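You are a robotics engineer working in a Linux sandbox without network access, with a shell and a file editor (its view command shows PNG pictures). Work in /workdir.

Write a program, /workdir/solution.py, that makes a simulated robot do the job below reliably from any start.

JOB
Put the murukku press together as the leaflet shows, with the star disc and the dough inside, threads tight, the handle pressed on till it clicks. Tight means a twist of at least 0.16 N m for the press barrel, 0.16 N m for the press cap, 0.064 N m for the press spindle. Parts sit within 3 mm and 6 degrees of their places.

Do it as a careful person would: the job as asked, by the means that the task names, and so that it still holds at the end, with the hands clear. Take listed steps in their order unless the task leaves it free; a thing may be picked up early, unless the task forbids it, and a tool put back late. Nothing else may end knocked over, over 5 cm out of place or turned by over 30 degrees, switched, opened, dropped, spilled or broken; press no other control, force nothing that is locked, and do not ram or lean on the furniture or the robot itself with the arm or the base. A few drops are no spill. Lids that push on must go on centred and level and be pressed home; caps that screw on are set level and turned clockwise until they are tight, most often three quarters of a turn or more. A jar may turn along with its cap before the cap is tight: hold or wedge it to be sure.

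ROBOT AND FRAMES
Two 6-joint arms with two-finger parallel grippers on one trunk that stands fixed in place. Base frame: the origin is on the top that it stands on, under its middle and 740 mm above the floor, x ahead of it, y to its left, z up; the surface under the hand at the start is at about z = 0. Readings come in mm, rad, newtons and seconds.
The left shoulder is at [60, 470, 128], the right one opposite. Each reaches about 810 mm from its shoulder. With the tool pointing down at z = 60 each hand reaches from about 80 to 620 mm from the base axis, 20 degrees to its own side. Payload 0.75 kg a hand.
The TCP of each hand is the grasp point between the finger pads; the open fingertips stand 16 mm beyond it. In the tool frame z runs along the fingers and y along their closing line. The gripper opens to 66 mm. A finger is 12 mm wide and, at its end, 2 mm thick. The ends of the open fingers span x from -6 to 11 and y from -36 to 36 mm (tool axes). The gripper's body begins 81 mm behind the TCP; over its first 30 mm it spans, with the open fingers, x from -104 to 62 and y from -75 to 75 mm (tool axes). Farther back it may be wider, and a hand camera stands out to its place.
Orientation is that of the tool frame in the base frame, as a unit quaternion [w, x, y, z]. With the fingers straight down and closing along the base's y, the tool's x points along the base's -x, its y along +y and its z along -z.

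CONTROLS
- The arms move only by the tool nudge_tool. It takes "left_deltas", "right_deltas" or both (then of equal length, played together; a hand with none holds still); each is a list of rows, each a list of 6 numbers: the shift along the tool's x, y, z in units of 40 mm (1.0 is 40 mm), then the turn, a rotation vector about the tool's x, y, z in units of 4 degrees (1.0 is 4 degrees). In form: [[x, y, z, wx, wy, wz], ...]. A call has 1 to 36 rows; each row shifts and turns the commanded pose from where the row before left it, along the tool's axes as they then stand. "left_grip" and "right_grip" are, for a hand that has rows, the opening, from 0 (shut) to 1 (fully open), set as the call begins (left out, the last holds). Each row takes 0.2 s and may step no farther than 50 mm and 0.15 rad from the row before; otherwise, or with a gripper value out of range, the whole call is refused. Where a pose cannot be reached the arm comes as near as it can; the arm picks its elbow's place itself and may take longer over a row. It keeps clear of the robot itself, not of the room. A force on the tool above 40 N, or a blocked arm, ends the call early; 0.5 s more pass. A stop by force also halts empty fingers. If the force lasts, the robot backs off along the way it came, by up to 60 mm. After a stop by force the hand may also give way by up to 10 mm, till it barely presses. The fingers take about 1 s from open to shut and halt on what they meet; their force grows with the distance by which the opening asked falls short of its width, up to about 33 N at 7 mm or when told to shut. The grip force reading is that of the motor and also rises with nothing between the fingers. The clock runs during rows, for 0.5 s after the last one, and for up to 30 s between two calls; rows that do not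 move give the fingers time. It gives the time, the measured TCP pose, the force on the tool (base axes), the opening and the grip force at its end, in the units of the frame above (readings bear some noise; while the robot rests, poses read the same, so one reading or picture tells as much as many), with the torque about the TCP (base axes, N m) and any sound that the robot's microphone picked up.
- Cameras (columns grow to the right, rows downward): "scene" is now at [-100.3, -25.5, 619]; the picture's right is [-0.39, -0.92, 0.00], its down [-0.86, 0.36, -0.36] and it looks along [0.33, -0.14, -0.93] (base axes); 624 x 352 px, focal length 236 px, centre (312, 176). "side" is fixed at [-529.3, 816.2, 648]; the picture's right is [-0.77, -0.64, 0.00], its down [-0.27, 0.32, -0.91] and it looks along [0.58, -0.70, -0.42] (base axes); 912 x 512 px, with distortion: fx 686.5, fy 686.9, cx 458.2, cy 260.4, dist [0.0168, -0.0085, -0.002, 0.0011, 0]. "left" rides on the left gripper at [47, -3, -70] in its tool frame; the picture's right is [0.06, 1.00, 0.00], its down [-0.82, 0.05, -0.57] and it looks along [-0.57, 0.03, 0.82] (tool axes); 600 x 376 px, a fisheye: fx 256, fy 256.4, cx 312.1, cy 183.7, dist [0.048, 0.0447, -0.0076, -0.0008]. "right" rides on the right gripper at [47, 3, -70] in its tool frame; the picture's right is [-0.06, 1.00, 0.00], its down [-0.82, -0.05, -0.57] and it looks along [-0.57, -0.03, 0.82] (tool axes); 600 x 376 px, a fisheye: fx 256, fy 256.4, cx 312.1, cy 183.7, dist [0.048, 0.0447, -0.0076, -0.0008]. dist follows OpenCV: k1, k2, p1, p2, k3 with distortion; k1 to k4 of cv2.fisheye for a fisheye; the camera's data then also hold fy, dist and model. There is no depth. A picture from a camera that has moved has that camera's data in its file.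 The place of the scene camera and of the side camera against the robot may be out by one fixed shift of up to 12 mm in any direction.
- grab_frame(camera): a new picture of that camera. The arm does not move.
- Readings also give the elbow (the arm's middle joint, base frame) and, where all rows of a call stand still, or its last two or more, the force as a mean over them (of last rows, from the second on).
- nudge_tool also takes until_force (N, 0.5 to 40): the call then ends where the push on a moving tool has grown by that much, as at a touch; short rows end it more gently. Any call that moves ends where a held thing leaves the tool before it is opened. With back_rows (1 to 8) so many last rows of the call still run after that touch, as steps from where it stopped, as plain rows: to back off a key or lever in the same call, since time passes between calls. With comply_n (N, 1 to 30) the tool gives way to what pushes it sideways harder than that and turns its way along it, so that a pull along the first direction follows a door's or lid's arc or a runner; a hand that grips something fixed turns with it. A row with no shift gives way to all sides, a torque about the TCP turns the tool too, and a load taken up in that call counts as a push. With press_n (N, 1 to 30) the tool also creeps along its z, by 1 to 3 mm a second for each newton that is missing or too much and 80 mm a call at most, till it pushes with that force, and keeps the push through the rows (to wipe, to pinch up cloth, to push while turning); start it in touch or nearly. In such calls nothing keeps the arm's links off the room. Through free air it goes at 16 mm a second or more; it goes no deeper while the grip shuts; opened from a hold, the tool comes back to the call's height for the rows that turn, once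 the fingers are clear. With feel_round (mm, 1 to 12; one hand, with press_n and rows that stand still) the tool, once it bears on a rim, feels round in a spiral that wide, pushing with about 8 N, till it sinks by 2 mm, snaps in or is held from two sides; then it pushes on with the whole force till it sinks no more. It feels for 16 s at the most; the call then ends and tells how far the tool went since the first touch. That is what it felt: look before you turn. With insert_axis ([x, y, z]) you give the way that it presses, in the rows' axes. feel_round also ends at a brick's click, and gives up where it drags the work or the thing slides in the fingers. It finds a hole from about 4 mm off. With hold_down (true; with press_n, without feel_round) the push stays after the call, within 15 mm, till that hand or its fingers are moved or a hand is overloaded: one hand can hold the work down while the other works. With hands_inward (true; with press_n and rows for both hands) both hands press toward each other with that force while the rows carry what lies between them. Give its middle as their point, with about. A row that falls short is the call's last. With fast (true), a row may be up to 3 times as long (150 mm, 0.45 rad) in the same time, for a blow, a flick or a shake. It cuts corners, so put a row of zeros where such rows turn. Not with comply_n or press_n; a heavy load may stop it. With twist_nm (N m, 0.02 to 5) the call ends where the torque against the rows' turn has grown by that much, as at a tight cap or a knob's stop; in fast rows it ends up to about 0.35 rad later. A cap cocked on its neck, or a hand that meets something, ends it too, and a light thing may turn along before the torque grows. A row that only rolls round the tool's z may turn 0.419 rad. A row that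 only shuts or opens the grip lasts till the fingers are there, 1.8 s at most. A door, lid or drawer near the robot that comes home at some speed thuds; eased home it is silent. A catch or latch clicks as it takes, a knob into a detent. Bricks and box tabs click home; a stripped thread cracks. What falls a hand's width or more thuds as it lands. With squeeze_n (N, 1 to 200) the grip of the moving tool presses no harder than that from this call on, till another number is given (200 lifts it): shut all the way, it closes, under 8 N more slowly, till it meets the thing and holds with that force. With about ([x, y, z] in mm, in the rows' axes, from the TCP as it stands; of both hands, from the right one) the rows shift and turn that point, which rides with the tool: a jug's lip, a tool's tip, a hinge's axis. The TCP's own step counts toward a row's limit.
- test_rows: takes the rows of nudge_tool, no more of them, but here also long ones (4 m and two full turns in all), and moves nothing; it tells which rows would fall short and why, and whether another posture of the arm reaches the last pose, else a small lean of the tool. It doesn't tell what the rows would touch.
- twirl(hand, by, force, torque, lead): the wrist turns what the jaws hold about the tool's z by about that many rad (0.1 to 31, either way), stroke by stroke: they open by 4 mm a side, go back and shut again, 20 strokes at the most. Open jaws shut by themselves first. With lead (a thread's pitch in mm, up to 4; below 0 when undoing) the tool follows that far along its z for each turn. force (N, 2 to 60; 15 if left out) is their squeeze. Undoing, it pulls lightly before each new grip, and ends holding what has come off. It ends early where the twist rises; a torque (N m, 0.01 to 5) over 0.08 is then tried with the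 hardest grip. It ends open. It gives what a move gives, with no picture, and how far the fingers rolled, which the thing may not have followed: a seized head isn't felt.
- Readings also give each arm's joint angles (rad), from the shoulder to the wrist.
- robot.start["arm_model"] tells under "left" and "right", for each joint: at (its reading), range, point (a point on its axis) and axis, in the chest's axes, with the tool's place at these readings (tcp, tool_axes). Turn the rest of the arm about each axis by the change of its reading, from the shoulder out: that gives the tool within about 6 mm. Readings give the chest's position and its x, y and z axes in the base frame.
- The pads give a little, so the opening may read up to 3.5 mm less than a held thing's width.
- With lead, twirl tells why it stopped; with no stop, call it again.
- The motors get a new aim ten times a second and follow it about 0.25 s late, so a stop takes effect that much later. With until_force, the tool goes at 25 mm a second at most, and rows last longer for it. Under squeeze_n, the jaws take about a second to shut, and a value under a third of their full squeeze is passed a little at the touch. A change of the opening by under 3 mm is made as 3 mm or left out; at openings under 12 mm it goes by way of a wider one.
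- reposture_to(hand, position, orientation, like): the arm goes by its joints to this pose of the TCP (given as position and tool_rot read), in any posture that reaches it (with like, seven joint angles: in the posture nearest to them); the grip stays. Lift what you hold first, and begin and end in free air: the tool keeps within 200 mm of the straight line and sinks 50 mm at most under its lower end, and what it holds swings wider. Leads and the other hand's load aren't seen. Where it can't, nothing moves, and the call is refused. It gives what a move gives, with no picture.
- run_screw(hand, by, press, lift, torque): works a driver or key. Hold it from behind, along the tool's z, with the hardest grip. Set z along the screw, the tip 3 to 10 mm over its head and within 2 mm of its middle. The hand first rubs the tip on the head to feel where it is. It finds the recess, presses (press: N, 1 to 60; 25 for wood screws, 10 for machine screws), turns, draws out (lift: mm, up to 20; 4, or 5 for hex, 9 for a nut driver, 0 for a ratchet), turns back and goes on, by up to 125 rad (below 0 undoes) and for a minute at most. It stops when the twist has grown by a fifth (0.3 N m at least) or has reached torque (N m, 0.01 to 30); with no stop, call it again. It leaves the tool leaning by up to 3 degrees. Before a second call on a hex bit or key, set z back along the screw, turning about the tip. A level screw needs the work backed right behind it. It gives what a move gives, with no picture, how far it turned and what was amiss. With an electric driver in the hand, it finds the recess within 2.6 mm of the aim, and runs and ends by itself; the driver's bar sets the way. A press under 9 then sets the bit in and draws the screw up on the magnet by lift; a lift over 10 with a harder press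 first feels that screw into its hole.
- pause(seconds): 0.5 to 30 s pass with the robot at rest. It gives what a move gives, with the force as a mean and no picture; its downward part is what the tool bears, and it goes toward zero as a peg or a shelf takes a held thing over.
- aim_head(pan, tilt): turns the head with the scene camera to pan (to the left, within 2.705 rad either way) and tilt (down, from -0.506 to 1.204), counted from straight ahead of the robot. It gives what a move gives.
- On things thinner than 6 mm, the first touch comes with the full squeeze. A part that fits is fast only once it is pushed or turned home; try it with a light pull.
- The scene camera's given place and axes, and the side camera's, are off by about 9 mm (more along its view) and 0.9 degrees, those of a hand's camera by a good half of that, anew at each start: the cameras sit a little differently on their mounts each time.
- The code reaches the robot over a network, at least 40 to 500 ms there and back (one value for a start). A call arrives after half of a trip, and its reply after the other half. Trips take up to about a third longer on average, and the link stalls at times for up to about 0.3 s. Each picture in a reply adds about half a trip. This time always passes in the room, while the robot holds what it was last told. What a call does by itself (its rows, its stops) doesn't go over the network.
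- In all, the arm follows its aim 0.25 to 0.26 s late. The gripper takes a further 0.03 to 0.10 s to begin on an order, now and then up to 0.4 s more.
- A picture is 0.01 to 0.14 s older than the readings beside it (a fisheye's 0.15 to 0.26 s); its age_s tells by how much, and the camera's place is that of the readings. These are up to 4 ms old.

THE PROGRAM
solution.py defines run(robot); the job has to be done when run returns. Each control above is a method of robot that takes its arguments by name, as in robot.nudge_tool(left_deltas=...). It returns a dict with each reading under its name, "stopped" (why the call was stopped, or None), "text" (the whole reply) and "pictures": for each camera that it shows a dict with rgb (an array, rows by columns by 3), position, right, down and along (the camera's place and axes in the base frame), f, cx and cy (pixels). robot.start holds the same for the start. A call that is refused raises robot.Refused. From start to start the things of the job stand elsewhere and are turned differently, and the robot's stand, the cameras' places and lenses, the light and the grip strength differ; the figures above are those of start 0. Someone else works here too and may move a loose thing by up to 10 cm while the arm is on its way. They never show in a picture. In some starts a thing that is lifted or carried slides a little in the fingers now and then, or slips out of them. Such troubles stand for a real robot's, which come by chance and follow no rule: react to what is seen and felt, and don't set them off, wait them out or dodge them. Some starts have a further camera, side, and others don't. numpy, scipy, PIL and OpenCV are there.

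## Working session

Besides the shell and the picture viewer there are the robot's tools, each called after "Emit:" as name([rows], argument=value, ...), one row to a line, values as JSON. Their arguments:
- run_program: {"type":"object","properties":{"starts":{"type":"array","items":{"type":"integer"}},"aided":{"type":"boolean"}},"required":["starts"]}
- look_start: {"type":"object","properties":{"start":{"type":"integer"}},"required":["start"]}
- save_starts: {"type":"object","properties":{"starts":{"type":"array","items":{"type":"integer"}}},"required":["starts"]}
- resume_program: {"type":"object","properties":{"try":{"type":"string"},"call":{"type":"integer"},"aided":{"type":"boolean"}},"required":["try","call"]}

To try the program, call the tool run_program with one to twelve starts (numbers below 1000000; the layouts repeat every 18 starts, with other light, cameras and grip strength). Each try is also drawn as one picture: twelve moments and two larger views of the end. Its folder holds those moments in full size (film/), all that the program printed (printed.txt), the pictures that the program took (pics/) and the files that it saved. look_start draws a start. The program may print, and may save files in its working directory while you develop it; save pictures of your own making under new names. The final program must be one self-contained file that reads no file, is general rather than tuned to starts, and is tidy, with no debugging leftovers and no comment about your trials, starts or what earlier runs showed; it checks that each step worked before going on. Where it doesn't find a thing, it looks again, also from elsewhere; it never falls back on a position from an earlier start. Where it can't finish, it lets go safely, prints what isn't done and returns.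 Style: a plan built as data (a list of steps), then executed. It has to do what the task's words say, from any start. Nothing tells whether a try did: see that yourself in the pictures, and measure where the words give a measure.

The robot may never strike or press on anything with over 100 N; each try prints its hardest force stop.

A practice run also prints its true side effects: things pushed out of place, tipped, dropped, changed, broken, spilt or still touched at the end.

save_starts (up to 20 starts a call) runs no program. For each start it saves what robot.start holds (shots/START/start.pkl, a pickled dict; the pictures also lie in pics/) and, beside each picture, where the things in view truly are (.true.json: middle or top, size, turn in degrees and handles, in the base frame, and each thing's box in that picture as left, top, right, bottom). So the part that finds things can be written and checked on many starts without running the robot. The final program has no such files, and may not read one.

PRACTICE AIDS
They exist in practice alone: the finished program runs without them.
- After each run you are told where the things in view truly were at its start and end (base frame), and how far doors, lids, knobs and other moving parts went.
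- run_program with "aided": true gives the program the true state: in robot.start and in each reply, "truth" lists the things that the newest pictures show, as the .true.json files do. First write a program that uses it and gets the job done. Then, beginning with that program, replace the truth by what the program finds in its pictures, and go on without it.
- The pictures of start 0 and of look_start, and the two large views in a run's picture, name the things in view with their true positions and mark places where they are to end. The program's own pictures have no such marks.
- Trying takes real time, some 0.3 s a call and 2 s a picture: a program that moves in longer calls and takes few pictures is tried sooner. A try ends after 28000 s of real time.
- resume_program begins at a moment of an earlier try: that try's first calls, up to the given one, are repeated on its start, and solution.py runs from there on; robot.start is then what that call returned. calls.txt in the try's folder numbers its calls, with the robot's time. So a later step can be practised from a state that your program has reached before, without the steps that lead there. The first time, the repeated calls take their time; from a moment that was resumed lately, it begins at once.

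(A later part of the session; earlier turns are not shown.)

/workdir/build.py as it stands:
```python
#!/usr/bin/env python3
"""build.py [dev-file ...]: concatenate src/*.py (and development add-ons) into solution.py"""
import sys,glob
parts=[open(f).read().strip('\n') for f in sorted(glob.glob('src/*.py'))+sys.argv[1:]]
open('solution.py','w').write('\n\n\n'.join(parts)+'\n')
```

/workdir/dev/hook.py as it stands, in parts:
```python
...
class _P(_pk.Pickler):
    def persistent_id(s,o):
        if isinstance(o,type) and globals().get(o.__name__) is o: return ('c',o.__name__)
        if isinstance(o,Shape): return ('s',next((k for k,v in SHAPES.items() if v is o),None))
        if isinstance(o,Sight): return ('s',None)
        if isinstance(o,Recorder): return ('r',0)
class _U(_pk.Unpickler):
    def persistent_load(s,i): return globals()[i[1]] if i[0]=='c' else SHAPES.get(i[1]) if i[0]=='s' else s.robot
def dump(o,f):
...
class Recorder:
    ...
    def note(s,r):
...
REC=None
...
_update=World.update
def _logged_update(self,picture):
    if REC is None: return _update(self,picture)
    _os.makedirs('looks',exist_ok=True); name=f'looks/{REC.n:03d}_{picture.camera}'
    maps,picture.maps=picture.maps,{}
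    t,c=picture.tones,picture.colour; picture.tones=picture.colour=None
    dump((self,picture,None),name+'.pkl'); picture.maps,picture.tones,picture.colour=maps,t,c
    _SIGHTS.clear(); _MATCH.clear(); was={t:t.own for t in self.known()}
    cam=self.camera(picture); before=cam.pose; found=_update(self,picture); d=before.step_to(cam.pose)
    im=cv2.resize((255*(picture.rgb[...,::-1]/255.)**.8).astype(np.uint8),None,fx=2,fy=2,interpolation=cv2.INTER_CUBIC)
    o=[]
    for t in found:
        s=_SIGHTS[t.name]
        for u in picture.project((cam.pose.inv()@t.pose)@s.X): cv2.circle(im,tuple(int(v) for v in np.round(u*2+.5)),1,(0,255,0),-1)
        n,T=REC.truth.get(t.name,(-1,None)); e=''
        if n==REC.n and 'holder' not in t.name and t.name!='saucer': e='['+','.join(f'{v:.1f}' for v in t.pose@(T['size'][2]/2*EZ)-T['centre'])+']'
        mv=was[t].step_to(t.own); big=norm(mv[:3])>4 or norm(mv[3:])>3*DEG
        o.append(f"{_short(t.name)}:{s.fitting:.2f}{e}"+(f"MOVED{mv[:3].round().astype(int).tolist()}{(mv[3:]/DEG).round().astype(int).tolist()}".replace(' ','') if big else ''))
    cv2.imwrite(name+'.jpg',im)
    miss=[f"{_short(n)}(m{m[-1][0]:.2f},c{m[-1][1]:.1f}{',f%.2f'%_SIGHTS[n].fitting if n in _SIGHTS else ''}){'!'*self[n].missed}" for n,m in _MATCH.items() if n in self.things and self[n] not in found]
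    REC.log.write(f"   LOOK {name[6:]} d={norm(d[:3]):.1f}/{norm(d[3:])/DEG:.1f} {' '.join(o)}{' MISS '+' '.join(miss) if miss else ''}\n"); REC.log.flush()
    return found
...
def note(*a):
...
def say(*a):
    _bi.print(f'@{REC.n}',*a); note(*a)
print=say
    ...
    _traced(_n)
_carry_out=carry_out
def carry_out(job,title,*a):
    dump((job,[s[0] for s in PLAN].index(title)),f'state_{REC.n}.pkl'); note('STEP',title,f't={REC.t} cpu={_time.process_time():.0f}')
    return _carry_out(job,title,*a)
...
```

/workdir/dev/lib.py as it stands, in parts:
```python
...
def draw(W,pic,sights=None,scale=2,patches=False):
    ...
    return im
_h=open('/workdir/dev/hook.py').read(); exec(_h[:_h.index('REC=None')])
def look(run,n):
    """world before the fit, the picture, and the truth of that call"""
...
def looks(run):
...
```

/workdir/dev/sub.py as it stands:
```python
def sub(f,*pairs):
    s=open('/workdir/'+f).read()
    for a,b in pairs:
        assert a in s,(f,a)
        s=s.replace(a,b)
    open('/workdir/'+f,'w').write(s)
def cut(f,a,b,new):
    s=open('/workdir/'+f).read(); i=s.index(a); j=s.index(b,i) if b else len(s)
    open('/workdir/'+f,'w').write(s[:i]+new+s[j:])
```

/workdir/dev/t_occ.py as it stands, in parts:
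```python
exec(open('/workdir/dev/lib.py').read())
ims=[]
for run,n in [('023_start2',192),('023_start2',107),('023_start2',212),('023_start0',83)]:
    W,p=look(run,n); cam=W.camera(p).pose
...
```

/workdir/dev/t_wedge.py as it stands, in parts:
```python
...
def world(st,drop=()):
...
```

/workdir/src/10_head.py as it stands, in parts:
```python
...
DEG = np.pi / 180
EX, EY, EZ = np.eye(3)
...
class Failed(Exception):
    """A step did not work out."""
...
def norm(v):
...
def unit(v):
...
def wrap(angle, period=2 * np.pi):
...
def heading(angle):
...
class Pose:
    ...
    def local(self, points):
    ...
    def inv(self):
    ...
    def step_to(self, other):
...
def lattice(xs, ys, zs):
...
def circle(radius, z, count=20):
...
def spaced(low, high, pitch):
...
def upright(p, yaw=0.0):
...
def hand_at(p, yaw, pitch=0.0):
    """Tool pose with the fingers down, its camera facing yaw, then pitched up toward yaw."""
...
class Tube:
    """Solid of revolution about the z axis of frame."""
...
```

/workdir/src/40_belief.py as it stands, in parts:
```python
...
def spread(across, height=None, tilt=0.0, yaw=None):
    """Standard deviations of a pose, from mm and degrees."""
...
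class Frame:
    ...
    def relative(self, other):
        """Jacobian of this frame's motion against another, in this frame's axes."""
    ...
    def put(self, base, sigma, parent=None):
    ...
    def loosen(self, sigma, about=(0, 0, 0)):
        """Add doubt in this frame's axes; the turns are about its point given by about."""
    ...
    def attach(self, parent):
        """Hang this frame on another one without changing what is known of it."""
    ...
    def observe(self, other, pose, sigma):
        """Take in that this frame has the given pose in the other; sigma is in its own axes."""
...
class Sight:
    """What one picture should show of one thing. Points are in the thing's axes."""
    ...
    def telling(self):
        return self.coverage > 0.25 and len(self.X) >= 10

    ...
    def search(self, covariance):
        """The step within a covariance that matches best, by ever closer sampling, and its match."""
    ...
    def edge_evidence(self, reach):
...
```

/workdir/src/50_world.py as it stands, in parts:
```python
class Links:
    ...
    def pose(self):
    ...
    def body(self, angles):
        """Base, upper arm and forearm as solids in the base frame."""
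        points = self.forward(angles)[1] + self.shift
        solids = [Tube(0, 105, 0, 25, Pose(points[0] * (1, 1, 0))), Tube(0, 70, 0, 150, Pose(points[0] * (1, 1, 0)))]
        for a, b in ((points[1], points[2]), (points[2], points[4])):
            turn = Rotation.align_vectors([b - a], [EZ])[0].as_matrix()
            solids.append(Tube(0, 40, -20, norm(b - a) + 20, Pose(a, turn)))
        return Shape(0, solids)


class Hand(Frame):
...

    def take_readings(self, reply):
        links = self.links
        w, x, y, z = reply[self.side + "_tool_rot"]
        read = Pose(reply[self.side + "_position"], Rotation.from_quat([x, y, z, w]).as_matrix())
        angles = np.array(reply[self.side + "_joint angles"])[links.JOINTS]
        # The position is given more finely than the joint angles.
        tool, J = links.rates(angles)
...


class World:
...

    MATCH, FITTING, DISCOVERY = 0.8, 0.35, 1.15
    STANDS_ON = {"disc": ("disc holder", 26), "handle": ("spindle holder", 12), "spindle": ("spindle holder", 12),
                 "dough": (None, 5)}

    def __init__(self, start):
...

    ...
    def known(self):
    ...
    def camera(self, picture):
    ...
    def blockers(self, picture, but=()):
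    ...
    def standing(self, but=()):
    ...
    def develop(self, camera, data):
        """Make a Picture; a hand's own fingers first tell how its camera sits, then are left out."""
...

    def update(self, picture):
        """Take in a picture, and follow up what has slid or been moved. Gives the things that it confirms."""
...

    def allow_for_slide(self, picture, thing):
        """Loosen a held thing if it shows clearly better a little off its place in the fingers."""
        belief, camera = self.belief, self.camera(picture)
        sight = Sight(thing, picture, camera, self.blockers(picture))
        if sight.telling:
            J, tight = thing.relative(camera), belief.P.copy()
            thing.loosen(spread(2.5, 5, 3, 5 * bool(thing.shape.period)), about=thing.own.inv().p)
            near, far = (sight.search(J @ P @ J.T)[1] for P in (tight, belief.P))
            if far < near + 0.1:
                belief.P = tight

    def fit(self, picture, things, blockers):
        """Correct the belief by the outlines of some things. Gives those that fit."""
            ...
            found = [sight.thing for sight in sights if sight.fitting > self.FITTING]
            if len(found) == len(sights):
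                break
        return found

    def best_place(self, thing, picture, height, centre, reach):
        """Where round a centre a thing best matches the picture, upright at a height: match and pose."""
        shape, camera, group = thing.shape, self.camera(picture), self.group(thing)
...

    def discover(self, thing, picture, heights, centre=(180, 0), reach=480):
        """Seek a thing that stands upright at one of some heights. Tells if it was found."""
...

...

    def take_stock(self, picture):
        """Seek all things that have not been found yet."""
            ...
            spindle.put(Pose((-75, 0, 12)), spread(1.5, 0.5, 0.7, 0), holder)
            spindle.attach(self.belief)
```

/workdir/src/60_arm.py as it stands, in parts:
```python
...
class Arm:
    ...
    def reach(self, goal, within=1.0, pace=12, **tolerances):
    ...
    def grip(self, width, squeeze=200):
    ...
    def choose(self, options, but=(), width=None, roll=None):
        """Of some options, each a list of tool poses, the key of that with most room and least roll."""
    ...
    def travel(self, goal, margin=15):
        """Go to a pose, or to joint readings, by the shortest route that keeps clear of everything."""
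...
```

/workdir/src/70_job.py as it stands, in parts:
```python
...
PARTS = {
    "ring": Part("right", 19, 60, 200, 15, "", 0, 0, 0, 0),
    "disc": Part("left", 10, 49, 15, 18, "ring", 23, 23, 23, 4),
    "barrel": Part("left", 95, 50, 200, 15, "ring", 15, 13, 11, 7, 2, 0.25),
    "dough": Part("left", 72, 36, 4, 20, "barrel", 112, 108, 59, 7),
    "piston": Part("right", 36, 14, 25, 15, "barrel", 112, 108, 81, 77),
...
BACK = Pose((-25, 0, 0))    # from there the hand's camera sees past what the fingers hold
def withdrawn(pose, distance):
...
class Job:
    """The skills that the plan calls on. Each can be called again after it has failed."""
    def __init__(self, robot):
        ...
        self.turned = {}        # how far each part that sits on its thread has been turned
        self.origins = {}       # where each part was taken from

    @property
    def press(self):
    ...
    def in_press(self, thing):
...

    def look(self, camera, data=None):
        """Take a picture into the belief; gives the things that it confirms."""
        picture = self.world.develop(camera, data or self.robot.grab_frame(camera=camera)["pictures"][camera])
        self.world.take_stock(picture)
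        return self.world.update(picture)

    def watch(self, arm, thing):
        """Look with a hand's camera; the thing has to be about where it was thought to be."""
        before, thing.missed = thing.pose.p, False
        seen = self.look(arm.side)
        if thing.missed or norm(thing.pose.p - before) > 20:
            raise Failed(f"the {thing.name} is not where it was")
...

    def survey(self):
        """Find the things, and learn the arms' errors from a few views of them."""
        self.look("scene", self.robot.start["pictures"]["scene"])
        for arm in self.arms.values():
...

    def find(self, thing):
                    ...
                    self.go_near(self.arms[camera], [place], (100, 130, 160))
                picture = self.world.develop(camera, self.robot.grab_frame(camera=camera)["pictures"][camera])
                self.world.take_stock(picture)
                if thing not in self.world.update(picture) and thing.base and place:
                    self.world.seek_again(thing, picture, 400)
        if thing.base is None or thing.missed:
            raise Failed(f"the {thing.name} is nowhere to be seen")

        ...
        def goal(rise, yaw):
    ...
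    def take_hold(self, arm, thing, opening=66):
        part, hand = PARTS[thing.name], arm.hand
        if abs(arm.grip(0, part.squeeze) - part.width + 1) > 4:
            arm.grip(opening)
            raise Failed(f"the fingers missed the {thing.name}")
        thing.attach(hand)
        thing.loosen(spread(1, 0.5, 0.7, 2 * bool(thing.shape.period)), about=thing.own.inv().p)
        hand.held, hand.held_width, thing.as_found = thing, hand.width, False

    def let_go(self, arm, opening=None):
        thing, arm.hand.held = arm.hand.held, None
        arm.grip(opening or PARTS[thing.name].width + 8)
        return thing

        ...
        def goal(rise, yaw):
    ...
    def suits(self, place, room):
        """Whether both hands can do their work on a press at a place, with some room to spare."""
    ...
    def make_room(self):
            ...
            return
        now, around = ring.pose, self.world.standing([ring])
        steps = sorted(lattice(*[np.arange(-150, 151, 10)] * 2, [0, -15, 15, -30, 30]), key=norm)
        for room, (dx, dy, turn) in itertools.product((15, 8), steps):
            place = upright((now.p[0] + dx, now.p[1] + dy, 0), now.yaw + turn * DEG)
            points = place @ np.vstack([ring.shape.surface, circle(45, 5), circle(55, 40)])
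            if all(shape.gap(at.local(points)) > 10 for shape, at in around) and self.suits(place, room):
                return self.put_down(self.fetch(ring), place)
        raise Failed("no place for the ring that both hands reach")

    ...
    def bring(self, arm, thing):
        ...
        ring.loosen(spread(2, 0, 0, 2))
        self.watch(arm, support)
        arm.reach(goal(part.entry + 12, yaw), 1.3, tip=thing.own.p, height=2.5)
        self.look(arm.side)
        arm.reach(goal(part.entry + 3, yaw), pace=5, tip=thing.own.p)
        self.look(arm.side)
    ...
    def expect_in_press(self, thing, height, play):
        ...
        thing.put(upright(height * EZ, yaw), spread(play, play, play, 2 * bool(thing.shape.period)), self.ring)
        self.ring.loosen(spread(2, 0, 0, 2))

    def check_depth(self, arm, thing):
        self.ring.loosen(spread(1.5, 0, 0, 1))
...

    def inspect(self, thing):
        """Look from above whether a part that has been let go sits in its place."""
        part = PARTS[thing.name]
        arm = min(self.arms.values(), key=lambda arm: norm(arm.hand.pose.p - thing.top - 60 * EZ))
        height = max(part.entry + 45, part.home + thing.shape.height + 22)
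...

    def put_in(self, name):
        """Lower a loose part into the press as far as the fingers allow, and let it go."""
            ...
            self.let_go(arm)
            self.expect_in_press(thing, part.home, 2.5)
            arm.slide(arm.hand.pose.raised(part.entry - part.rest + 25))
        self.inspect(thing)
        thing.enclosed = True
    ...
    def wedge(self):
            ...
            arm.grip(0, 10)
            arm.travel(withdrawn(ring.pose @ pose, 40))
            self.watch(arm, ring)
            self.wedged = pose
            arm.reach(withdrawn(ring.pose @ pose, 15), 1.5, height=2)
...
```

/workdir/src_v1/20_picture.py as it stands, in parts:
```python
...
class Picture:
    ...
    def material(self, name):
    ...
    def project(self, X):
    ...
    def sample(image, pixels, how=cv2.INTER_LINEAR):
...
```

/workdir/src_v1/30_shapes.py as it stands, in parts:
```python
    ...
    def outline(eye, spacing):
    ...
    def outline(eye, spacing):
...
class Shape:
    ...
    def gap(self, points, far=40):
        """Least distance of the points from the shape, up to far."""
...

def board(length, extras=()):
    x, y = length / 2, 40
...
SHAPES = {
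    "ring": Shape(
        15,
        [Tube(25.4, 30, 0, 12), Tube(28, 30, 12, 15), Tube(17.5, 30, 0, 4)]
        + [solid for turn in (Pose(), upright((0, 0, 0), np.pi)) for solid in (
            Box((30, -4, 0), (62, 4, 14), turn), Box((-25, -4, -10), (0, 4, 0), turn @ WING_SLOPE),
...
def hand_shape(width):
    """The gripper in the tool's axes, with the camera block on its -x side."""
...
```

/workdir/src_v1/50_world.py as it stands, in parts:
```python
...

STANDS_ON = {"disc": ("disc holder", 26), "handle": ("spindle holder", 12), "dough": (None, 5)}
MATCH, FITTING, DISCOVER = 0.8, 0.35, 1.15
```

View /workdir/v/a.png

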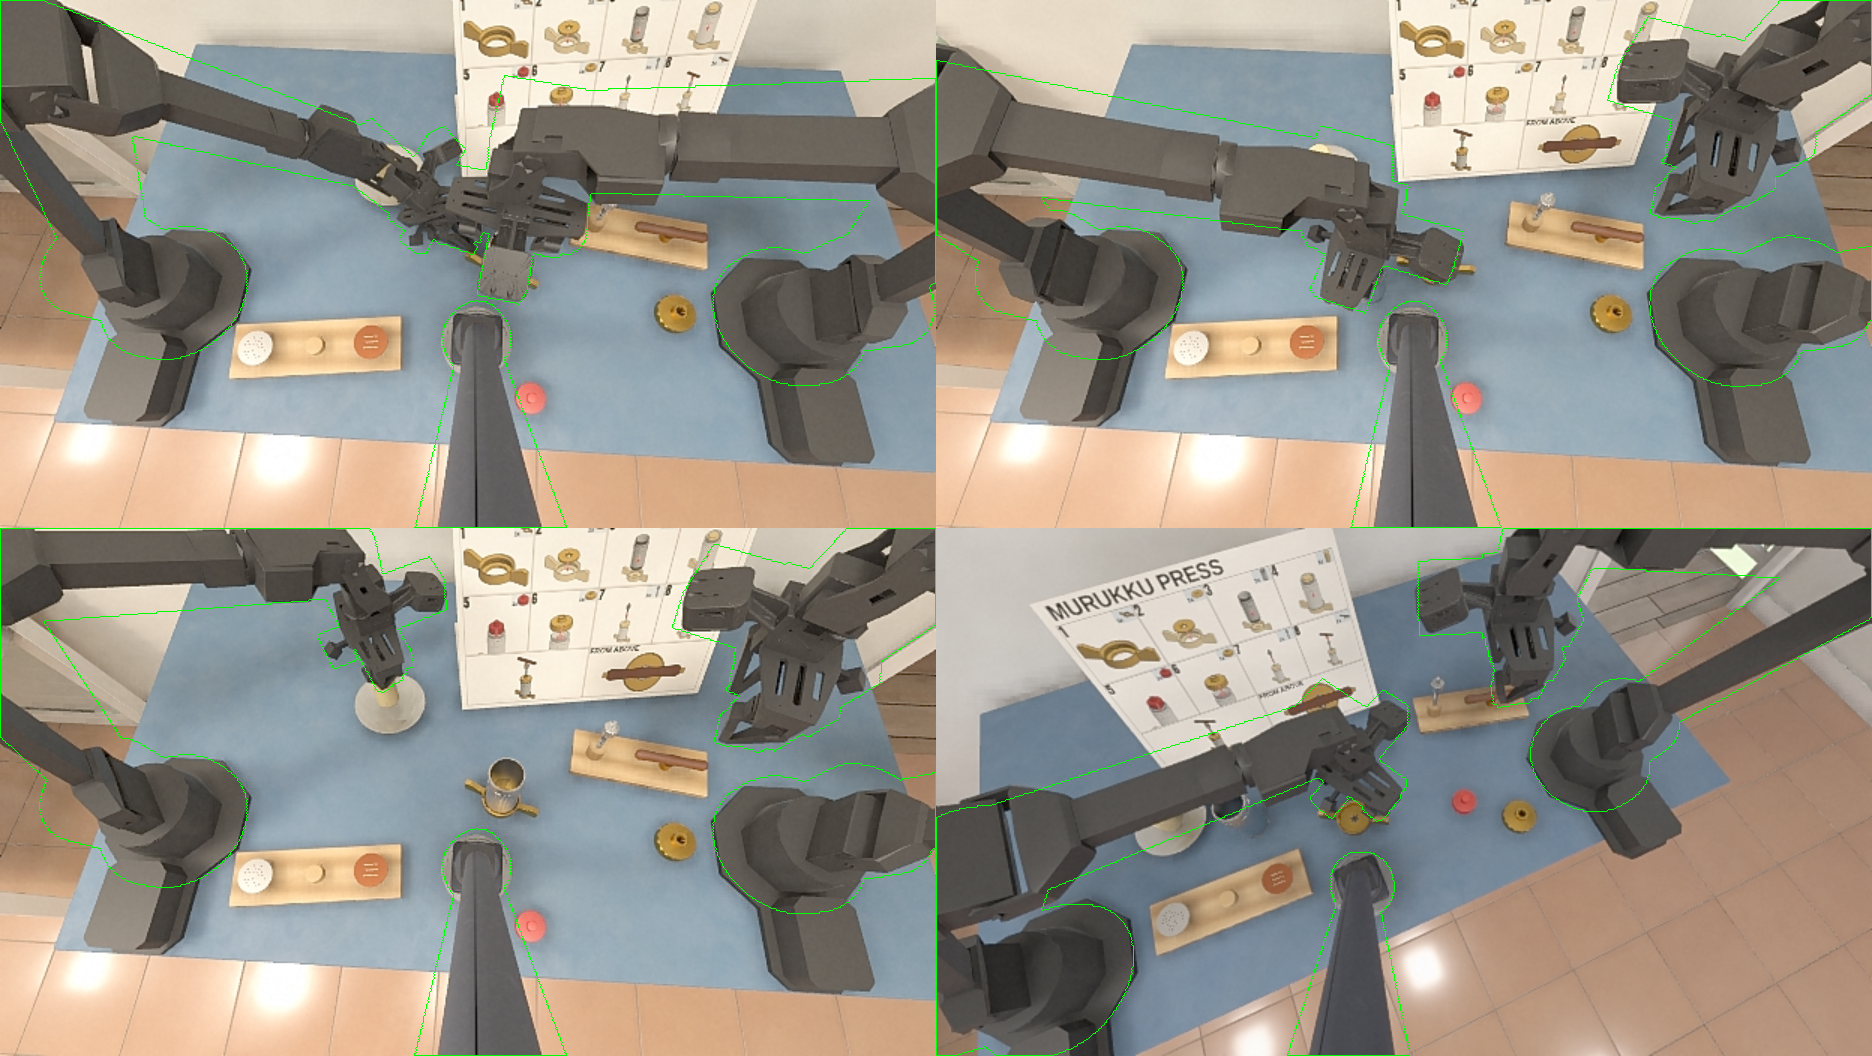

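```bash
cd /workdir && cat > /tmp/e.py <<'E'
exec(open('/workdir/dev/sub.py').read())
sub('src/30_shapes.py',('''def board(length, extras=()):''','''class Squashed(Shape):
    """A soft thing's shape, narrowed along its y."""

    def __init__(self, shape, ratio):
        self.scale = np.array([1, ratio, 1])
        super().__init__(shape.height, shape.solids, [functools.partial(self._outline, o) for o in shape.outlines],
                         [(material, points * self.scale) for material, points in shape.own])

    def _outline(self, outline, eye, spacing):
        points, tangents = outline(eye / self.scale, spacing)
        return points * self.scale, unit(tangents * self.scale)

    def cuts(self, a, b, skin=0.3):
        return super().cuts(a / self.scale, b / self.scale, skin)


def board(length, extras=()):'''))
sub('src/50_world.py',('''        for a, b in ((points[1], points[2]), (points[2], points[4])):
            turn = Rotation.align_vectors([b - a], [EZ])[0].as_matrix()
            solids.append(Tube(0, 40, -20, norm(b - a) + 20, Pose(a, turn)))
''','''        for a, b, radius in ((points[1], points[2], 40), (points[2], points[4], 40),
                             (0.4 * points[2] + 0.6 * points[4], points[4], 54)):
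            turn = Rotation.align_vectors([b - a], [EZ])[0].as_matrix()
            solids.append(Tube(0, radius, -20, norm(b - a) + 20, Pose(a, turn)))
'''))
E
python3 /tmp/e.py
cat > /tmp/a.py <<'E'
exec(open('/workdir/dev/lib.py').read())
ims=[]
for ratio in (1,.92,.89,.86):
    W,p=look('023_start2',211); d=W['dough']; h=W.hands['left']
    d.shape=Squashed(SHAPES['dough'],ratio)
    own=d.own; yaw=(h.pose.yaw-d.pose.yaw); d.base=d.base@upright((0,0,0),yaw)
    was=d.own; seen=W.update(p); s=Sight(d,p,W.camera(p),W.blockers(p)); s.edge_evidence(2)
    st=was.step_to(d.own); print(ratio,h.width,s.fitting,st[:3],st[3:]/DEG,s.search(np.eye(6)*1e-6)[1])
    ims.append(draw(W,p,[s],4)[280:920,1040:1600])
cv2.imwrite('/workdir/v/a.png',np.hstack(ims)[:,:])
E
python3 /tmp/a.py
```

```text
1 32.8 0.47013855 [-7.5 -0.2  3.2] [ 0.3 -3.8  0. ] 1.3680816832593417
0.92 32.8 0.6163241 [-1.2 -0.9 -0.3] [ 0.3 -0.3 -0.1] 1.4630214801912644
0.89 32.8 0.8432518 [-1.1 -1.2 -0.3] [ 0.2 -0.3 -0.1] 1.6140067061339256
0.86 32.8 0.8873064 [-1.1 -1.3 -0.3] [ 0.3 -0.2 -0. ] 1.6941676771908183
```

View /workdir/v/a.png

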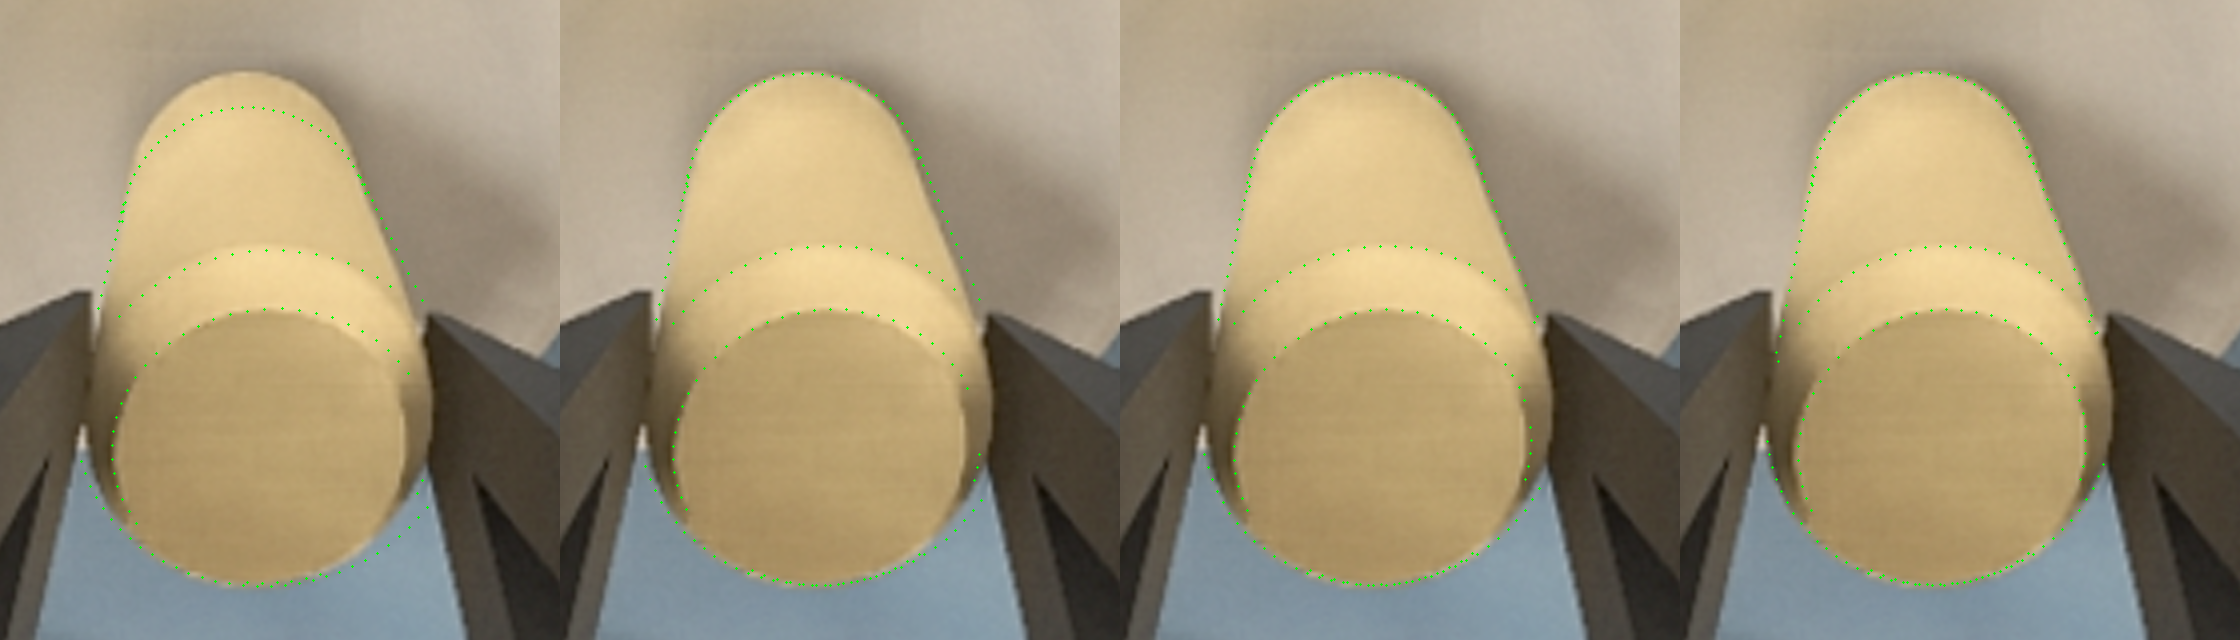

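```bash
cd /workdir && cat > /tmp/e.py <<'E'
exec(open('/workdir/dev/sub.py').read())
sub('src/50_world.py',('''    def take_readings(self, reply):
        links = self.links
''','''    def hold(self, thing):
        thing.attach(self)
        thing.loosen(spread(1, 0.5, 0.7, 2 * bool(thing.shape.period)), about=thing.own.inv().p)
        self.held, self.held_width, thing.as_found = thing, self.width, False
        if thing.name == "dough":
            thing.base = thing.base @ upright((0, 0, 0), self.pose.yaw - thing.pose.yaw)
            thing.shape = Squashed(thing.shape, self.width / 37.8)

    def release(self):
        thing, self.held = self.held, None
        thing.shape = SHAPES[thing.name]
        return thing

    def take_readings(self, reply):
        links = self.links
'''))
cut('src/50_world.py','    def update(self, picture):','    def allow_for_slide','''    def update(self, picture, sought=()):
        """Take in a picture, and follow up what has slid or been moved. Gives the things that it confirms."""
        hand = self.hands.get(picture.camera)
        if hand and hand.held:
            self.allow_for_slide(picture, hand.held)
        things = [thing for thing in self.known() if thing.shape.outlines and not thing.enclosed]
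        loose = [thing for thing in things if thing.parent is self.belief]
        for thing in loose:
            if hand is None or any(member in sought for member in self.group(thing)):
                self.follow(thing, picture)
        seen = self.fit(picture, things, self.blockers(picture))
        for thing in loose:
            group = self.group(thing)
            thing.missed = not any(member in seen for member in group) and any(member.missed for member in group)
        return seen

    def match(self, thing, picture):
        """How well a picture shows a thing about where it is thought to be; None if it cannot tell."""
        camera = self.camera(picture)
        sight, J = Sight(thing, picture, camera, self.blockers(picture)), thing.relative(camera)
        return sight.search(J @ self.belief.P @ J.T)[1] if sight.telling else None

    def follow(self, thing, picture):
        """Seek a thing round its place if it does not show well there."""
        matches = [self.match(member, picture) for member in self.group(thing) if not member.enclosed]
        best = max([match for match in matches if match is not None], default=0 if thing.missed else np.inf)
        if best < self.SURE:
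            self.seek_again(thing, picture, least=best + 0.2)

''')
cut('src/50_world.py','    def allow_for_slide','    def fit(','''    def allow_for_slide(self, picture, thing):
        """Loosen a held thing if it shows clearly better a little off its place in the fingers."""
        near, tight = self.match(thing, picture), self.belief.P.copy()
        if near is not None:
            thing.loosen(spread(2.5, 5, 3, 5 * bool(thing.shape.period)), about=thing.own.inv().p)
            if self.match(thing, picture) < near + 0.1:
                self.belief.P = tight

''')
sub('src/50_world.py',('MATCH, FITTING, DISCOVERY = 0.8, 0.35, 1.15','MATCH, DISCOVERY, SURE, FITTING = 0.8, 1.15, 1.35, 0.35'),
('''            if len(found) == len(sights):
                break
        return found
''','''            if len(found) == len(sights):
                break
        for thing in found:
            thing.missed = False
        return found
'''),
('''    STANDS_ON = {"disc": ("disc holder", 26), "handle": ("spindle holder", 12), "spindle": ("spindle holder", 12),
                 "dough": (None, 5)}
''','''    STANDS_ON = {"disc": ("disc holder", 26), "handle": ("spindle holder", 12), "dough": (None, 5)}
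'''),
('''            spindle.attach(self.belief)
''',''))
cut('src/50_world.py','    def discover(','    def take_stock','''    def discover(self, thing, picture, heights, centre=(180, 0), reach=480, least=0):
        """Seek a thing that stands upright at one of some heights. Tells if it was found."""
        match, pose = max((self.best_place(thing, picture, height, centre, reach) for height in heights),
                          key=lambda place: place[0])
        if match < max(least, self.DISCOVERY if thing.shape.outlines else 0.5):
            return False
        camera = self.camera(picture)
        thing.put(pose, spread(40, 0.3 if len(heights) == 1 else 4, 0.2, 10 * bool(thing.shape.period)))
        thing.observe(camera, camera.pose.inv() @ pose, spread(4, 50, 30, 3))
        return True

    def seek_again(self, thing, picture, reach=130, least=0):
        """Seek a thing round the place where it was last; a new place counts if its outlines fit there."""
        belief, stand = self.belief, self.STANDS_ON.get(thing.name, (None, 0))[1]
        base, state = thing.base, (belief.x.copy(), belief.P.copy())
        if self.discover(thing, picture, {0, stand}, thing.pose.p, reach, least):
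            moved = belief.x.copy(), belief.P.copy()
            shown = [member for member in self.group(thing) if not member.enclosed]
            if self.fit(picture, shown, self.blockers(picture)):
                base, state = thing.base, moved
                for member in shown:
                    member.missed = False
        thing.base, (belief.x, belief.P) = base, state

''')
sub('src/70_job.py',('''    def look(self, camera, data=None):
        """Take a picture into the belief; gives the things that it confirms."""
        picture = self.world.develop(camera, data or self.robot.grab_frame(camera=camera)["pictures"][camera])
        self.world.take_stock(picture)
        return self.world.update(picture)
''','''    def look(self, camera, *sought, data=None):
        """Take a picture into the belief; gives the things that it confirms."""
        self.picture = self.world.develop(camera, data or self.robot.grab_frame(camera=camera)["pictures"][camera])
        self.world.take_stock(self.picture)
        return self.world.update(self.picture, sought)
'''),
('seen = self.look(arm.side)\n        if thing.missed','seen = self.look(arm.side, thing)\n        if thing.missed'),
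('self.look("scene", self.robot.start["pictures"]["scene"])','self.look("scene", data=self.robot.start["pictures"]["scene"])'),
('''                picture = self.world.develop(camera, self.robot.grab_frame(camera=camera)["pictures"][camera])
                self.world.take_stock(picture)
                if thing not in self.world.update(picture) and thing.base and place:
                    self.world.seek_again(thing, picture, 400)
''','''                self.look(camera, thing)
                if thing.missed and place and thing.parent is self.world.belief:
                    self.world.seek_again(thing, self.picture, 400)
'''),
('''        self.origins = {}       # where each part was taken from
''','''        self.origins = {}       # where each part was taken from
        self.picture = None     # the newest one
'''),
('''        part, hand = PARTS[thing.name], arm.hand
        if abs(''','''        part = PARTS[thing.name]
        if abs('''),
('''        thing.attach(hand)
        thing.loosen(spread(1, 0.5, 0.7, 2 * bool(thing.shape.period)), about=thing.own.inv().p)
        hand.held, hand.held_width, thing.as_found = thing, hand.width, False
''','''        arm.hand.hold(thing)
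'''),
('''        thing, arm.hand.held = arm.hand.held, None
        arm.grip(opening''','''        thing = arm.hand.release()
        arm.grip(opening'''),
('''        thing, arm.hand.held = arm.hand.held, None
        part, pose''','''        thing = arm.hand.release()
        part, pose'''),
('''        now, around = ring.pose, self.world.standing([ring])
''','''        now, around = ring.pose, self.world.standing([ring])
        needs = np.vstack([ring.shape.surface, circle(45, 5), circle(55, 40)])
        hands = [hand_at(PARTS["ring"].grasp * EZ, yaw) @ hand_shape(66).surface for yaw in (0, np.pi)]
'''),
('''            points = place @ np.vstack([ring.shape.surface, circle(45, 5), circle(55, 40)])
            if all(shape.gap(at.local(points)) > 10 for shape, at in around) and self.suits(place, room):
''','''            if all(all(shape.gap(at.local(place @ points)) > 10 for shape, at in around)
                   for points in (needs, *hands)) and self.suits(place, room):
'''),
('''        self.watch(arm, support)
        arm.reach(goal(part.entry + 12, yaw), 1.3, tip=thing.own.p, height=2.5)
        self.look(arm.side)
''','''        seen = self.watch(arm, support)
        arm.reach(goal(part.entry + 12, yaw), 1.3, tip=thing.own.p, height=2.5)
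        if support not in self.look(arm.side) and not seen:
            raise Failed(f"the {support.name} cannot be made out")
'''),
('''        self.ring.loosen(spread(2, 0, 0, 2))

    def check_depth''','''        self.ring.loosen(spread(3.5, 0, 0, 6))

    def check_depth'''))
cut('src/70_job.py','    def inspect(self, thing):','    def put_in','''    def views_into_press(self, thing):
        """Look down on a part in the press from one side, then from another; yields what each view confirms."""
        part = PARTS[thing.name]
        arm = min(self.arms.values(), key=lambda arm: norm(arm.hand.pose.p - thing.top - 60 * EZ))
        height = max(part.entry + 45, part.home + thing.shape.height + 22)
        first = arm.hand.pose.yaw
        for yaws in (first + np.array([0, -0.5, 0.5]), first + np.array([2, -2, 1.3, -1.3])):
            back = Pose() if thing.name == "disc" else BACK
            poses = [hand_at(self.ring.pose @ (height * EZ), yaw) @ back for yaw in yaws]
            arm.travel(arm.choose({pose: [pose] for pose in poses}, roll=arm.links.read[5]))
            yield self.look(arm.side, self.ring)

    def star_offset(self):
        """How far off the ring's axis the newest picture shows the star, were the disc lying flat."""
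        points = lattice(*[spaced(-14, 14, 0.5)] * 2, [PARTS["disc"].home + 3])
        points = points[norm(points[:, :2]) < 14]
        pixels = self.picture.project(self.world.camera(self.picture).pose.local(self.ring.pose @ points))
        hole = self.picture.sample(self.picture.material("yellow|brass"), pixels) < 0.5
        return norm(points[hole, :2].mean(0)) if 0.04 < hole.mean() < 0.35 else np.inf

    def inspect(self, thing):
        """Make sure that a part that has been let go sits in its place."""
        def at_home():
            place = self.in_press(thing)
            return abs(place.p[2] - PARTS[thing.name].home) < 3 and place.tilt < 6 * DEG

        views = self.views_into_press(thing)
        if thing.name == "disc":
            sits = all(self.star_offset() < 2 for _ in views)
        else:
            sits = any(thing in seen and at_home() for seen in views)
        if not sits:
            raise Failed(f"the {thing.name} does not sit in its place")

''')
sub('src/70_job.py',('''            self.expect_in_press(thing, part.home, 2.5)
''','''            self.expect_in_press(thing, part.home, 2.5)
            thing.enclosed = name == "disc"
'''))
sub('dev/hook.py',("        if isinstance(o,Shape): return ('s',next","        if isinstance(o,Squashed): return ('q',float(o.scale[1]))\n        if isinstance(o,Shape): return ('s',next"),
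("SHAPES.get(i[1]) if i[0]=='s' else s.robot","SHAPES.get(i[1]) if i[0]=='s' else Squashed(SHAPES['dough'],i[1]) if i[0]=='q' else s.robot"),
("def _logged_update(self,picture):\n    if REC is None: return _update(self,picture)","def _logged_update(self,picture,sought=()):\n    if REC is None: return _update(self,picture,sought)"),
("dump((self,picture,None),name","dump((self,picture,[t.name for t in sought]),name"),
("found=_update(self,picture);","found=_update(self,picture,sought);"),
("    _bi.print(f'@{REC.n}',*a); note(*a)","    _bi.print(f'@{REC.n}',*[x if 'Traceback' in str(x) or 'File' in str(x) else str(x)[:90] for x in a]); note(*a)"),
("    dump((job,[s[0]","    job.picture=None; dump((job,[s[0]"),
("_carry_out=carry_out","_so=Job.star_offset\ndef _so2(self):\n    r=_so(self); note('star',round(r,2)); return r\nJob.star_offset=_so2\n_carry_out=carry_out"))
E
python3 /tmp/e.py; grep -n "if hand.held:\|held_width\|\.held = " src/*.py; cat dev/t_room.py; cat dev/t_lay.py
```

```text
src/50_world.py:79:        self.held, self.held_width = None, 0.0
src/50_world.py:89:        return self.held is not None and self.width < self.held_width - 5
src/50_world.py:94:        self.held, self.held_width, thing.as_found = thing, self.width, False
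src/50_world.py:100:        thing, self.held = self.held, None
src/60_arm.py:65:            self.hand.held_width = np.inf
src/60_arm.py:196:        if hand.held:
exec(open('/workdir/dev/t_wedge.py').read().split('def swept')[0])
for st in range(18):
    job=world(st); t=time.time(); job.fetch=lambda r:None; job.find=lambda r:None; out=[]
    job.put_down=lambda a,p:out.append(p); job.make_room(); r=job.ring.pose
    print(st,r.p[:2],'->',(out[0].p[:2]-r.p[:2],round((out[0].yaw-r.yaw)/DEG)) if out else 'stays',f'{time.time()-t:.1f}s')
exec(open('/workdir/dev/lib.py').read())
for st in range(18):
    T=start_truth(st)
    print(st,' '.join(f"{n[:4]}{'H' if 'holder' in n else ''}({T[n].p[0]:.0f},{T[n].p[1]:.0f}{','+str(round(T[n].yaw/DEG)) if SHAPES[n].period else ''})" for n in ('ring','disc','barrel','dough','piston','cap','spindle','handle','disc holder','leaflet') if n in T))
```

```bash
cd /workdir && cat > /tmp/e.py <<'E'
exec(open('/workdir/dev/sub.py').read())
sub('src/50_world.py',('''        camera = self.camera(picture)
        thing.put(pose, spread(40''','''        if thing.base and thing.shape.period:
            pose = upright(pose.p, thing.pose.yaw + wrap(pose.yaw - thing.pose.yaw, thing.shape.period))
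        camera = self.camera(picture)
        thing.put(pose, spread(40'''))
sub('src/40_belief.py',('return self.coverage > 0.25 and len(self.X) >= 10','return self.coverage > 0.25 and len(self.X) >= 10 and bool(self.patches)'))
E
python3 /tmp/e.py
cat > dev/t_move.py <<'E'
"""pretend that a thing has been moved: displace its estimate and see whether a picture brings it back"""
exec(open('/workdir/dev/lib.py').read())
import collections
rng=np.random.default_rng(int(sys.argv[1])); cams=sys.argv[2].split(','); per=int(sys.argv[3]); res=collections.Counter()
for run in sys.argv[4:]:
    L=[n for n,c in looks(run) if n>10 and (c in cams)]
    for n in rng.permutation(L)[:per]:
        W,p=look(run,n); seen=W.update(p)
        roots=[t for t in W.known() if t.parent is W.belief and t.name in('ring','disc','barrel','dough','piston','cap','handle') and any(m in seen for m in W.group(t))]
        if p.camera!='scene': roots=[t for t in roots if norm(t.pose.p[:2]-W.hands[p.camera].pose.p[:2])<60]
        for r in rng.permutation(len(roots))[:2]:
            name=roots[r].name; good=roots[r].pose; W2,p=look(run,n); t=W2[name]
            d=rng.choice([6,10,16,30,60,100]); a=rng.uniform(0,7); y=rng.uniform(-1,1)*min(d,30)*DEG*bool(t.shape.period)
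            t.base=upright(t.base.p+d*heading(a),t.base.yaw+y); t0=time.time()
            s2=W2.update(p,[t]); e=norm(t.pose.p-good.p); ey=abs(wrap(t.pose.yaw-good.yaw,np.pi))/DEG*bool(t.shape.period)
            conf=any(m in s2 for m in W2.group(t))
            k='ok' if e<2.5 and ey<3 else 'WRONG' if conf else 'missed' if t.missed else 'blind'
            res[k]+=1
            if k!='ok': print(run,n,p.camera,name,len(W2.group(t)),'d',d,k,f'e={e:.1f} ey={ey:.0f} {time.time()-t0:.1f}s')
print(res)
E
export OMP_NUM_THREADS=1; (python3 dev/t_move.py 0 scene 8 023_start0 023_start2 023_start13 > /tmp/o1 2>&1 &  python3 dev/t_move.py 0 left,right 20 023_start0 023_start2 023_start13 > /tmp/o2 2>&1; wait); cat /tmp/o1 /tmp/o2; python3 dev/t_room.py | tr '\n' ';'
```

```text
023_start0 78 scene ring 2 d 60 WRONG e=2.6 ey=3 1.3s
023_start0 88 scene ring 2 d 100 blind e=99.9 ey=2 0.8s
023_start0 93 scene handle 1 d 100 WRONG e=15.9 ey=17 1.0s
023_start0 93 scene ring 2 d 60 blind e=59.9 ey=2 0.8s
023_start0 11 scene handle 1 d 30 missed e=30.0 ey=25 0.9s
023_start2 245 scene handle 1 d 100 missed e=100.0 ey=27 0.9s
023_start2 250 scene ring 4 d 10 WRONG e=10.1 ey=1 0.7s
023_start2 11 scene piston 1 d 6 WRONG e=5.7 ey=0 0.7s
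023_start2 230 scene ring 4 d 60 missed e=64.0 ey=19 0.6s
023_start13 41 scene piston 1 d 6 blind e=5.9 ey=0 0.9s
023_start13 41 scene handle 1 d 30 blind e=30.0 ey=6 0.4s
023_start13 101 scene ring 2 d 30 WRONG e=1.6 ey=7 1.1s
023_start13 91 scene ring 2 d 10 WRONG e=1.8 ey=8 1.1s
023_start13 81 scene ring 2 d 6 WRONG e=6.0 ey=3 0.7s
Counter({'ok': 34, 'WRONG': 7, 'blind': 4, 'missed': 3})
023_start0 102 left ring 2 d 60 blind e=60.0 ey=30 0.1s
023_start0 77 left ring 2 d 6 WRONG e=2.7 ey=0 0.2s
023_start0 24 right ring 1 d 100 blind e=100.0 ey=11 0.1s
023_start0 65 left ring 1 d 100 blind e=100.1 ey=27 0.2s
023_start2 216 left ring 3 d 16 WRONG e=1.6 ey=9 0.7s
023_start2 121 left ring 2 d 60 blind e=59.0 ey=25 0.3s
023_start2 220 left ring 3 d 60 blind e=60.6 ey=28 0.5s
023_start2 249 left ring 4 d 60 missed e=60.2 ey=29 0.6s
023_start2 161 right ring 3 d 6 WRONG e=3.8 ey=1 0.3s
023_start13 98 left ring 2 d 60 blind e=60.0 ey=9 0.2s
023_start13 95 left ring 2 d 10 blind e=10.0 ey=7 0.3s
023_start13 16 right ring 1 d 6 WRONG e=5.8 ey=6 0.3s
023_start13 80 left ring 2 d 60 blind e=60.0 ey=14 0.2s
023_start13 21 right ring 1 d 100 blind e=100.1 ey=26 0.1s
Counter({'ok': 31, 'blind': 9, 'WRONG': 4, 'missed': 1})
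0 [119. -76.] -> (array([10., 40.]), 0) 1.5s;1 [113. -11.] -> stays 0.1s;2 [133. -65.] -> (array([ 0., 30.]), 0) 0.7s;3 [128. -50.] -> (array([ 0., 20.]), 0) 0.3s;4 [185. -57.] -> (array([ 0., 30.]), 0) 0.9s;5 [183. -13.] -> stays 0.1s;6 [104.  12.] -> stays 0.1s;7 [111. -32.] -> (array([20., 20.]), 15) 0.6s;8 [114. -23.] -> stays 0.1s;9 [176. -45.] -> (array([ 0., 20.]), 15) 0.4s;10 [188.  62.] -> (array([-50., -60.]), 0) 3.7s;11 [158. -60.] -> (array([ 0., 30.]), 0) 0.7s;12 [128. -19.] -> stays 0.1s;13 [169.  73.] -> (array([-10., -70.]), 0) 7.2s;14 [143.  78.] -> (array([-10., -70.]), 15) 4.9s;15 [127.  33.] -> (array([  0., -30.]), 0) 0.6s;16 [172. -61.] -> (array([ 0., 30.]), 0) 0.8s;17 [160.  57.] -> (array([ 30., -60.]), 0) 4.5s;
```

```bash
cd /workdir && cat > /tmp/e.py <<'E'
exec(open('/workdir/dev/sub.py').read())
sub('src/50_world.py',('''            self.allow_for_slide(picture, hand.held)
''','''            held = hand.held
            self.allow_for(held, picture, spread(2.5, 5, 3, 5 * bool(held.shape.period)), about=held.own.inv().p)
'''))
cut('src/50_world.py','    def match(self','    def fit(','''    def matches(self, thing, picture):
        """How well a picture shows a thing and its contents, as far as it should show them."""
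        camera, blockers = self.camera(picture), self.blockers(picture)
        sights = [Sight(member, picture, camera, blockers) for member in self.group(thing) if not member.enclosed]
        pairs = [(sight, sight.thing.relative(camera)) for sight in sights if sight.telling]
        return [sight.search(J @ self.belief.P @ J.T)[1] for sight, J in pairs]

    def allow_for(self, thing, picture, sigma, about=(0, 0, 0)):
        """Loosen a thing if it shows clearly better a little off its place. Gives the better match."""
        near, tight = self.matches(thing, picture), self.belief.P.copy()
        if not near:
            return None
        thing.loosen(sigma, about)
        far = self.matches(thing, picture)
        if np.mean(far) < np.mean(near) + 0.1:
            self.belief.P = tight
        return max(np.mean(near), np.mean(far))

    def follow(self, thing, picture):
        """Seek a thing round its place if it does not show well there."""
        match = self.allow_for(thing, picture, spread(6, 0, 0, 8 * bool(thing.shape.period)))
        if thing.missed if match is None else match < self.SURE:
            self.seek_again(thing, picture, least=(match or 0) + 0.2)

''')
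E
python3 /tmp/e.py; export OMP_NUM_THREADS=1; (python3 dev/t_move.py 0 scene 8 023_start0 023_start2 023_start13 > /tmp/o1 2>&1 &  python3 dev/t_move.py 0 left,right 20 023_start0 023_start2 023_start13 > /tmp/o2 2>&1; wait); cat /tmp/o1 /tmp/o2 | grep -v "blind"; tail -qn1 /tmp/o1 /tmp/o2
cat > /tmp/a.py <<'E'
exec(open('/workdir/dev/lib.py').read())
for run,ns in (('023_start0',[75,77,80,82]),('023_start13',[n for n,c in looks('023_start13') if c=='left' and n>75][:4])):
  for n in ns:
    W,p=look(run,n); W['disc'].enclosed=True; seen=W.update(p,[W['ring']])
    j=Job.__new__(Job); j.world=W; j.ring=W['ring']; j.picture=p; print(run,n,j.star_offset(),W['ring'] in seen)
E
python3 /tmp/a.py
```

```text
023_start0 78 scene ring 2 d 60 WRONG e=2.6 ey=3 1.4s
023_start0 43 scene barrel 1 d 30 WRONG e=5.0 ey=0 0.5s
023_start0 93 scene handle 1 d 100 WRONG e=15.4 ey=16 1.1s
023_start0 11 scene handle 1 d 30 WRONG e=16.0 ey=26 1.1s
023_start2 11 scene ring 1 d 16 WRONG e=1.2 ey=6 0.9s
023_start2 230 scene ring 4 d 60 missed e=77.7 ey=30 0.7s
023_start13 101 scene ring 2 d 30 WRONG e=6.3 ey=4 0.6s
023_start13 91 scene ring 2 d 10 WRONG e=2.6 ey=11 0.6s
023_start13 81 scene ring 2 d 6 WRONG e=0.6 ey=8 0.6s
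023_start0 85 left ring 2 d 16 WRONG e=0.2 ey=12 0.3s
023_start0 77 left ring 2 d 6 WRONG e=2.7 ey=0 0.3s
023_start0 87 left ring 2 d 30 WRONG e=0.1 ey=13 0.3s
023_start2 216 left ring 3 d 16 WRONG e=1.2 ey=8 0.3s
023_start2 220 left ring 3 d 60 WRONG e=43.0 ey=28 0.6s
023_start2 161 right ring 3 d 6 WRONG e=3.8 ey=1 0.4s
023_start13 100 left ring 2 d 30 WRONG e=0.1 ey=20 0.4s
023_start13 93 left ring 2 d 30 WRONG e=1.0 ey=24 0.4s
023_start13 95 left ring 2 d 10 WRONG e=0.3 ey=3 0.4s
Counter({'ok': 36, 'WRONG': 8, 'blind': 3, 'missed': 1})
Counter({'ok': 28, 'WRONG': 9, 'blind': 8})
023_start0 75 0.5338555429622843 True
023_start0 77 0.6845926127136844 True
023_start0 80 0.7335654273954445 True
023_start0 82 0.385274070475243 True
023_start13 78 0.8342686565397226 True
023_start13 80 0.34109353470522796 True
023_start13 83 0.47996588012589314 True
023_start13 85 0.4662229705420885 True
```

```bash
cd /workdir && cat > /tmp/e.py <<'E'
exec(open('/workdir/dev/sub.py').read())
sub('src/70_job.py',('''            arm.travel(withdrawn(ring.pose @ pose, 40))
''','''            arm.travel(withdrawn(ring.pose @ pose, 40))
            ring.loosen(spread(2, 0, 0, 5))
'''))
E
python3 /tmp/e.py; ./build.py dev/hook.py; python3 -c "import ast;ast.parse(open('solution.py').read())"
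```

```text
(no output)
```

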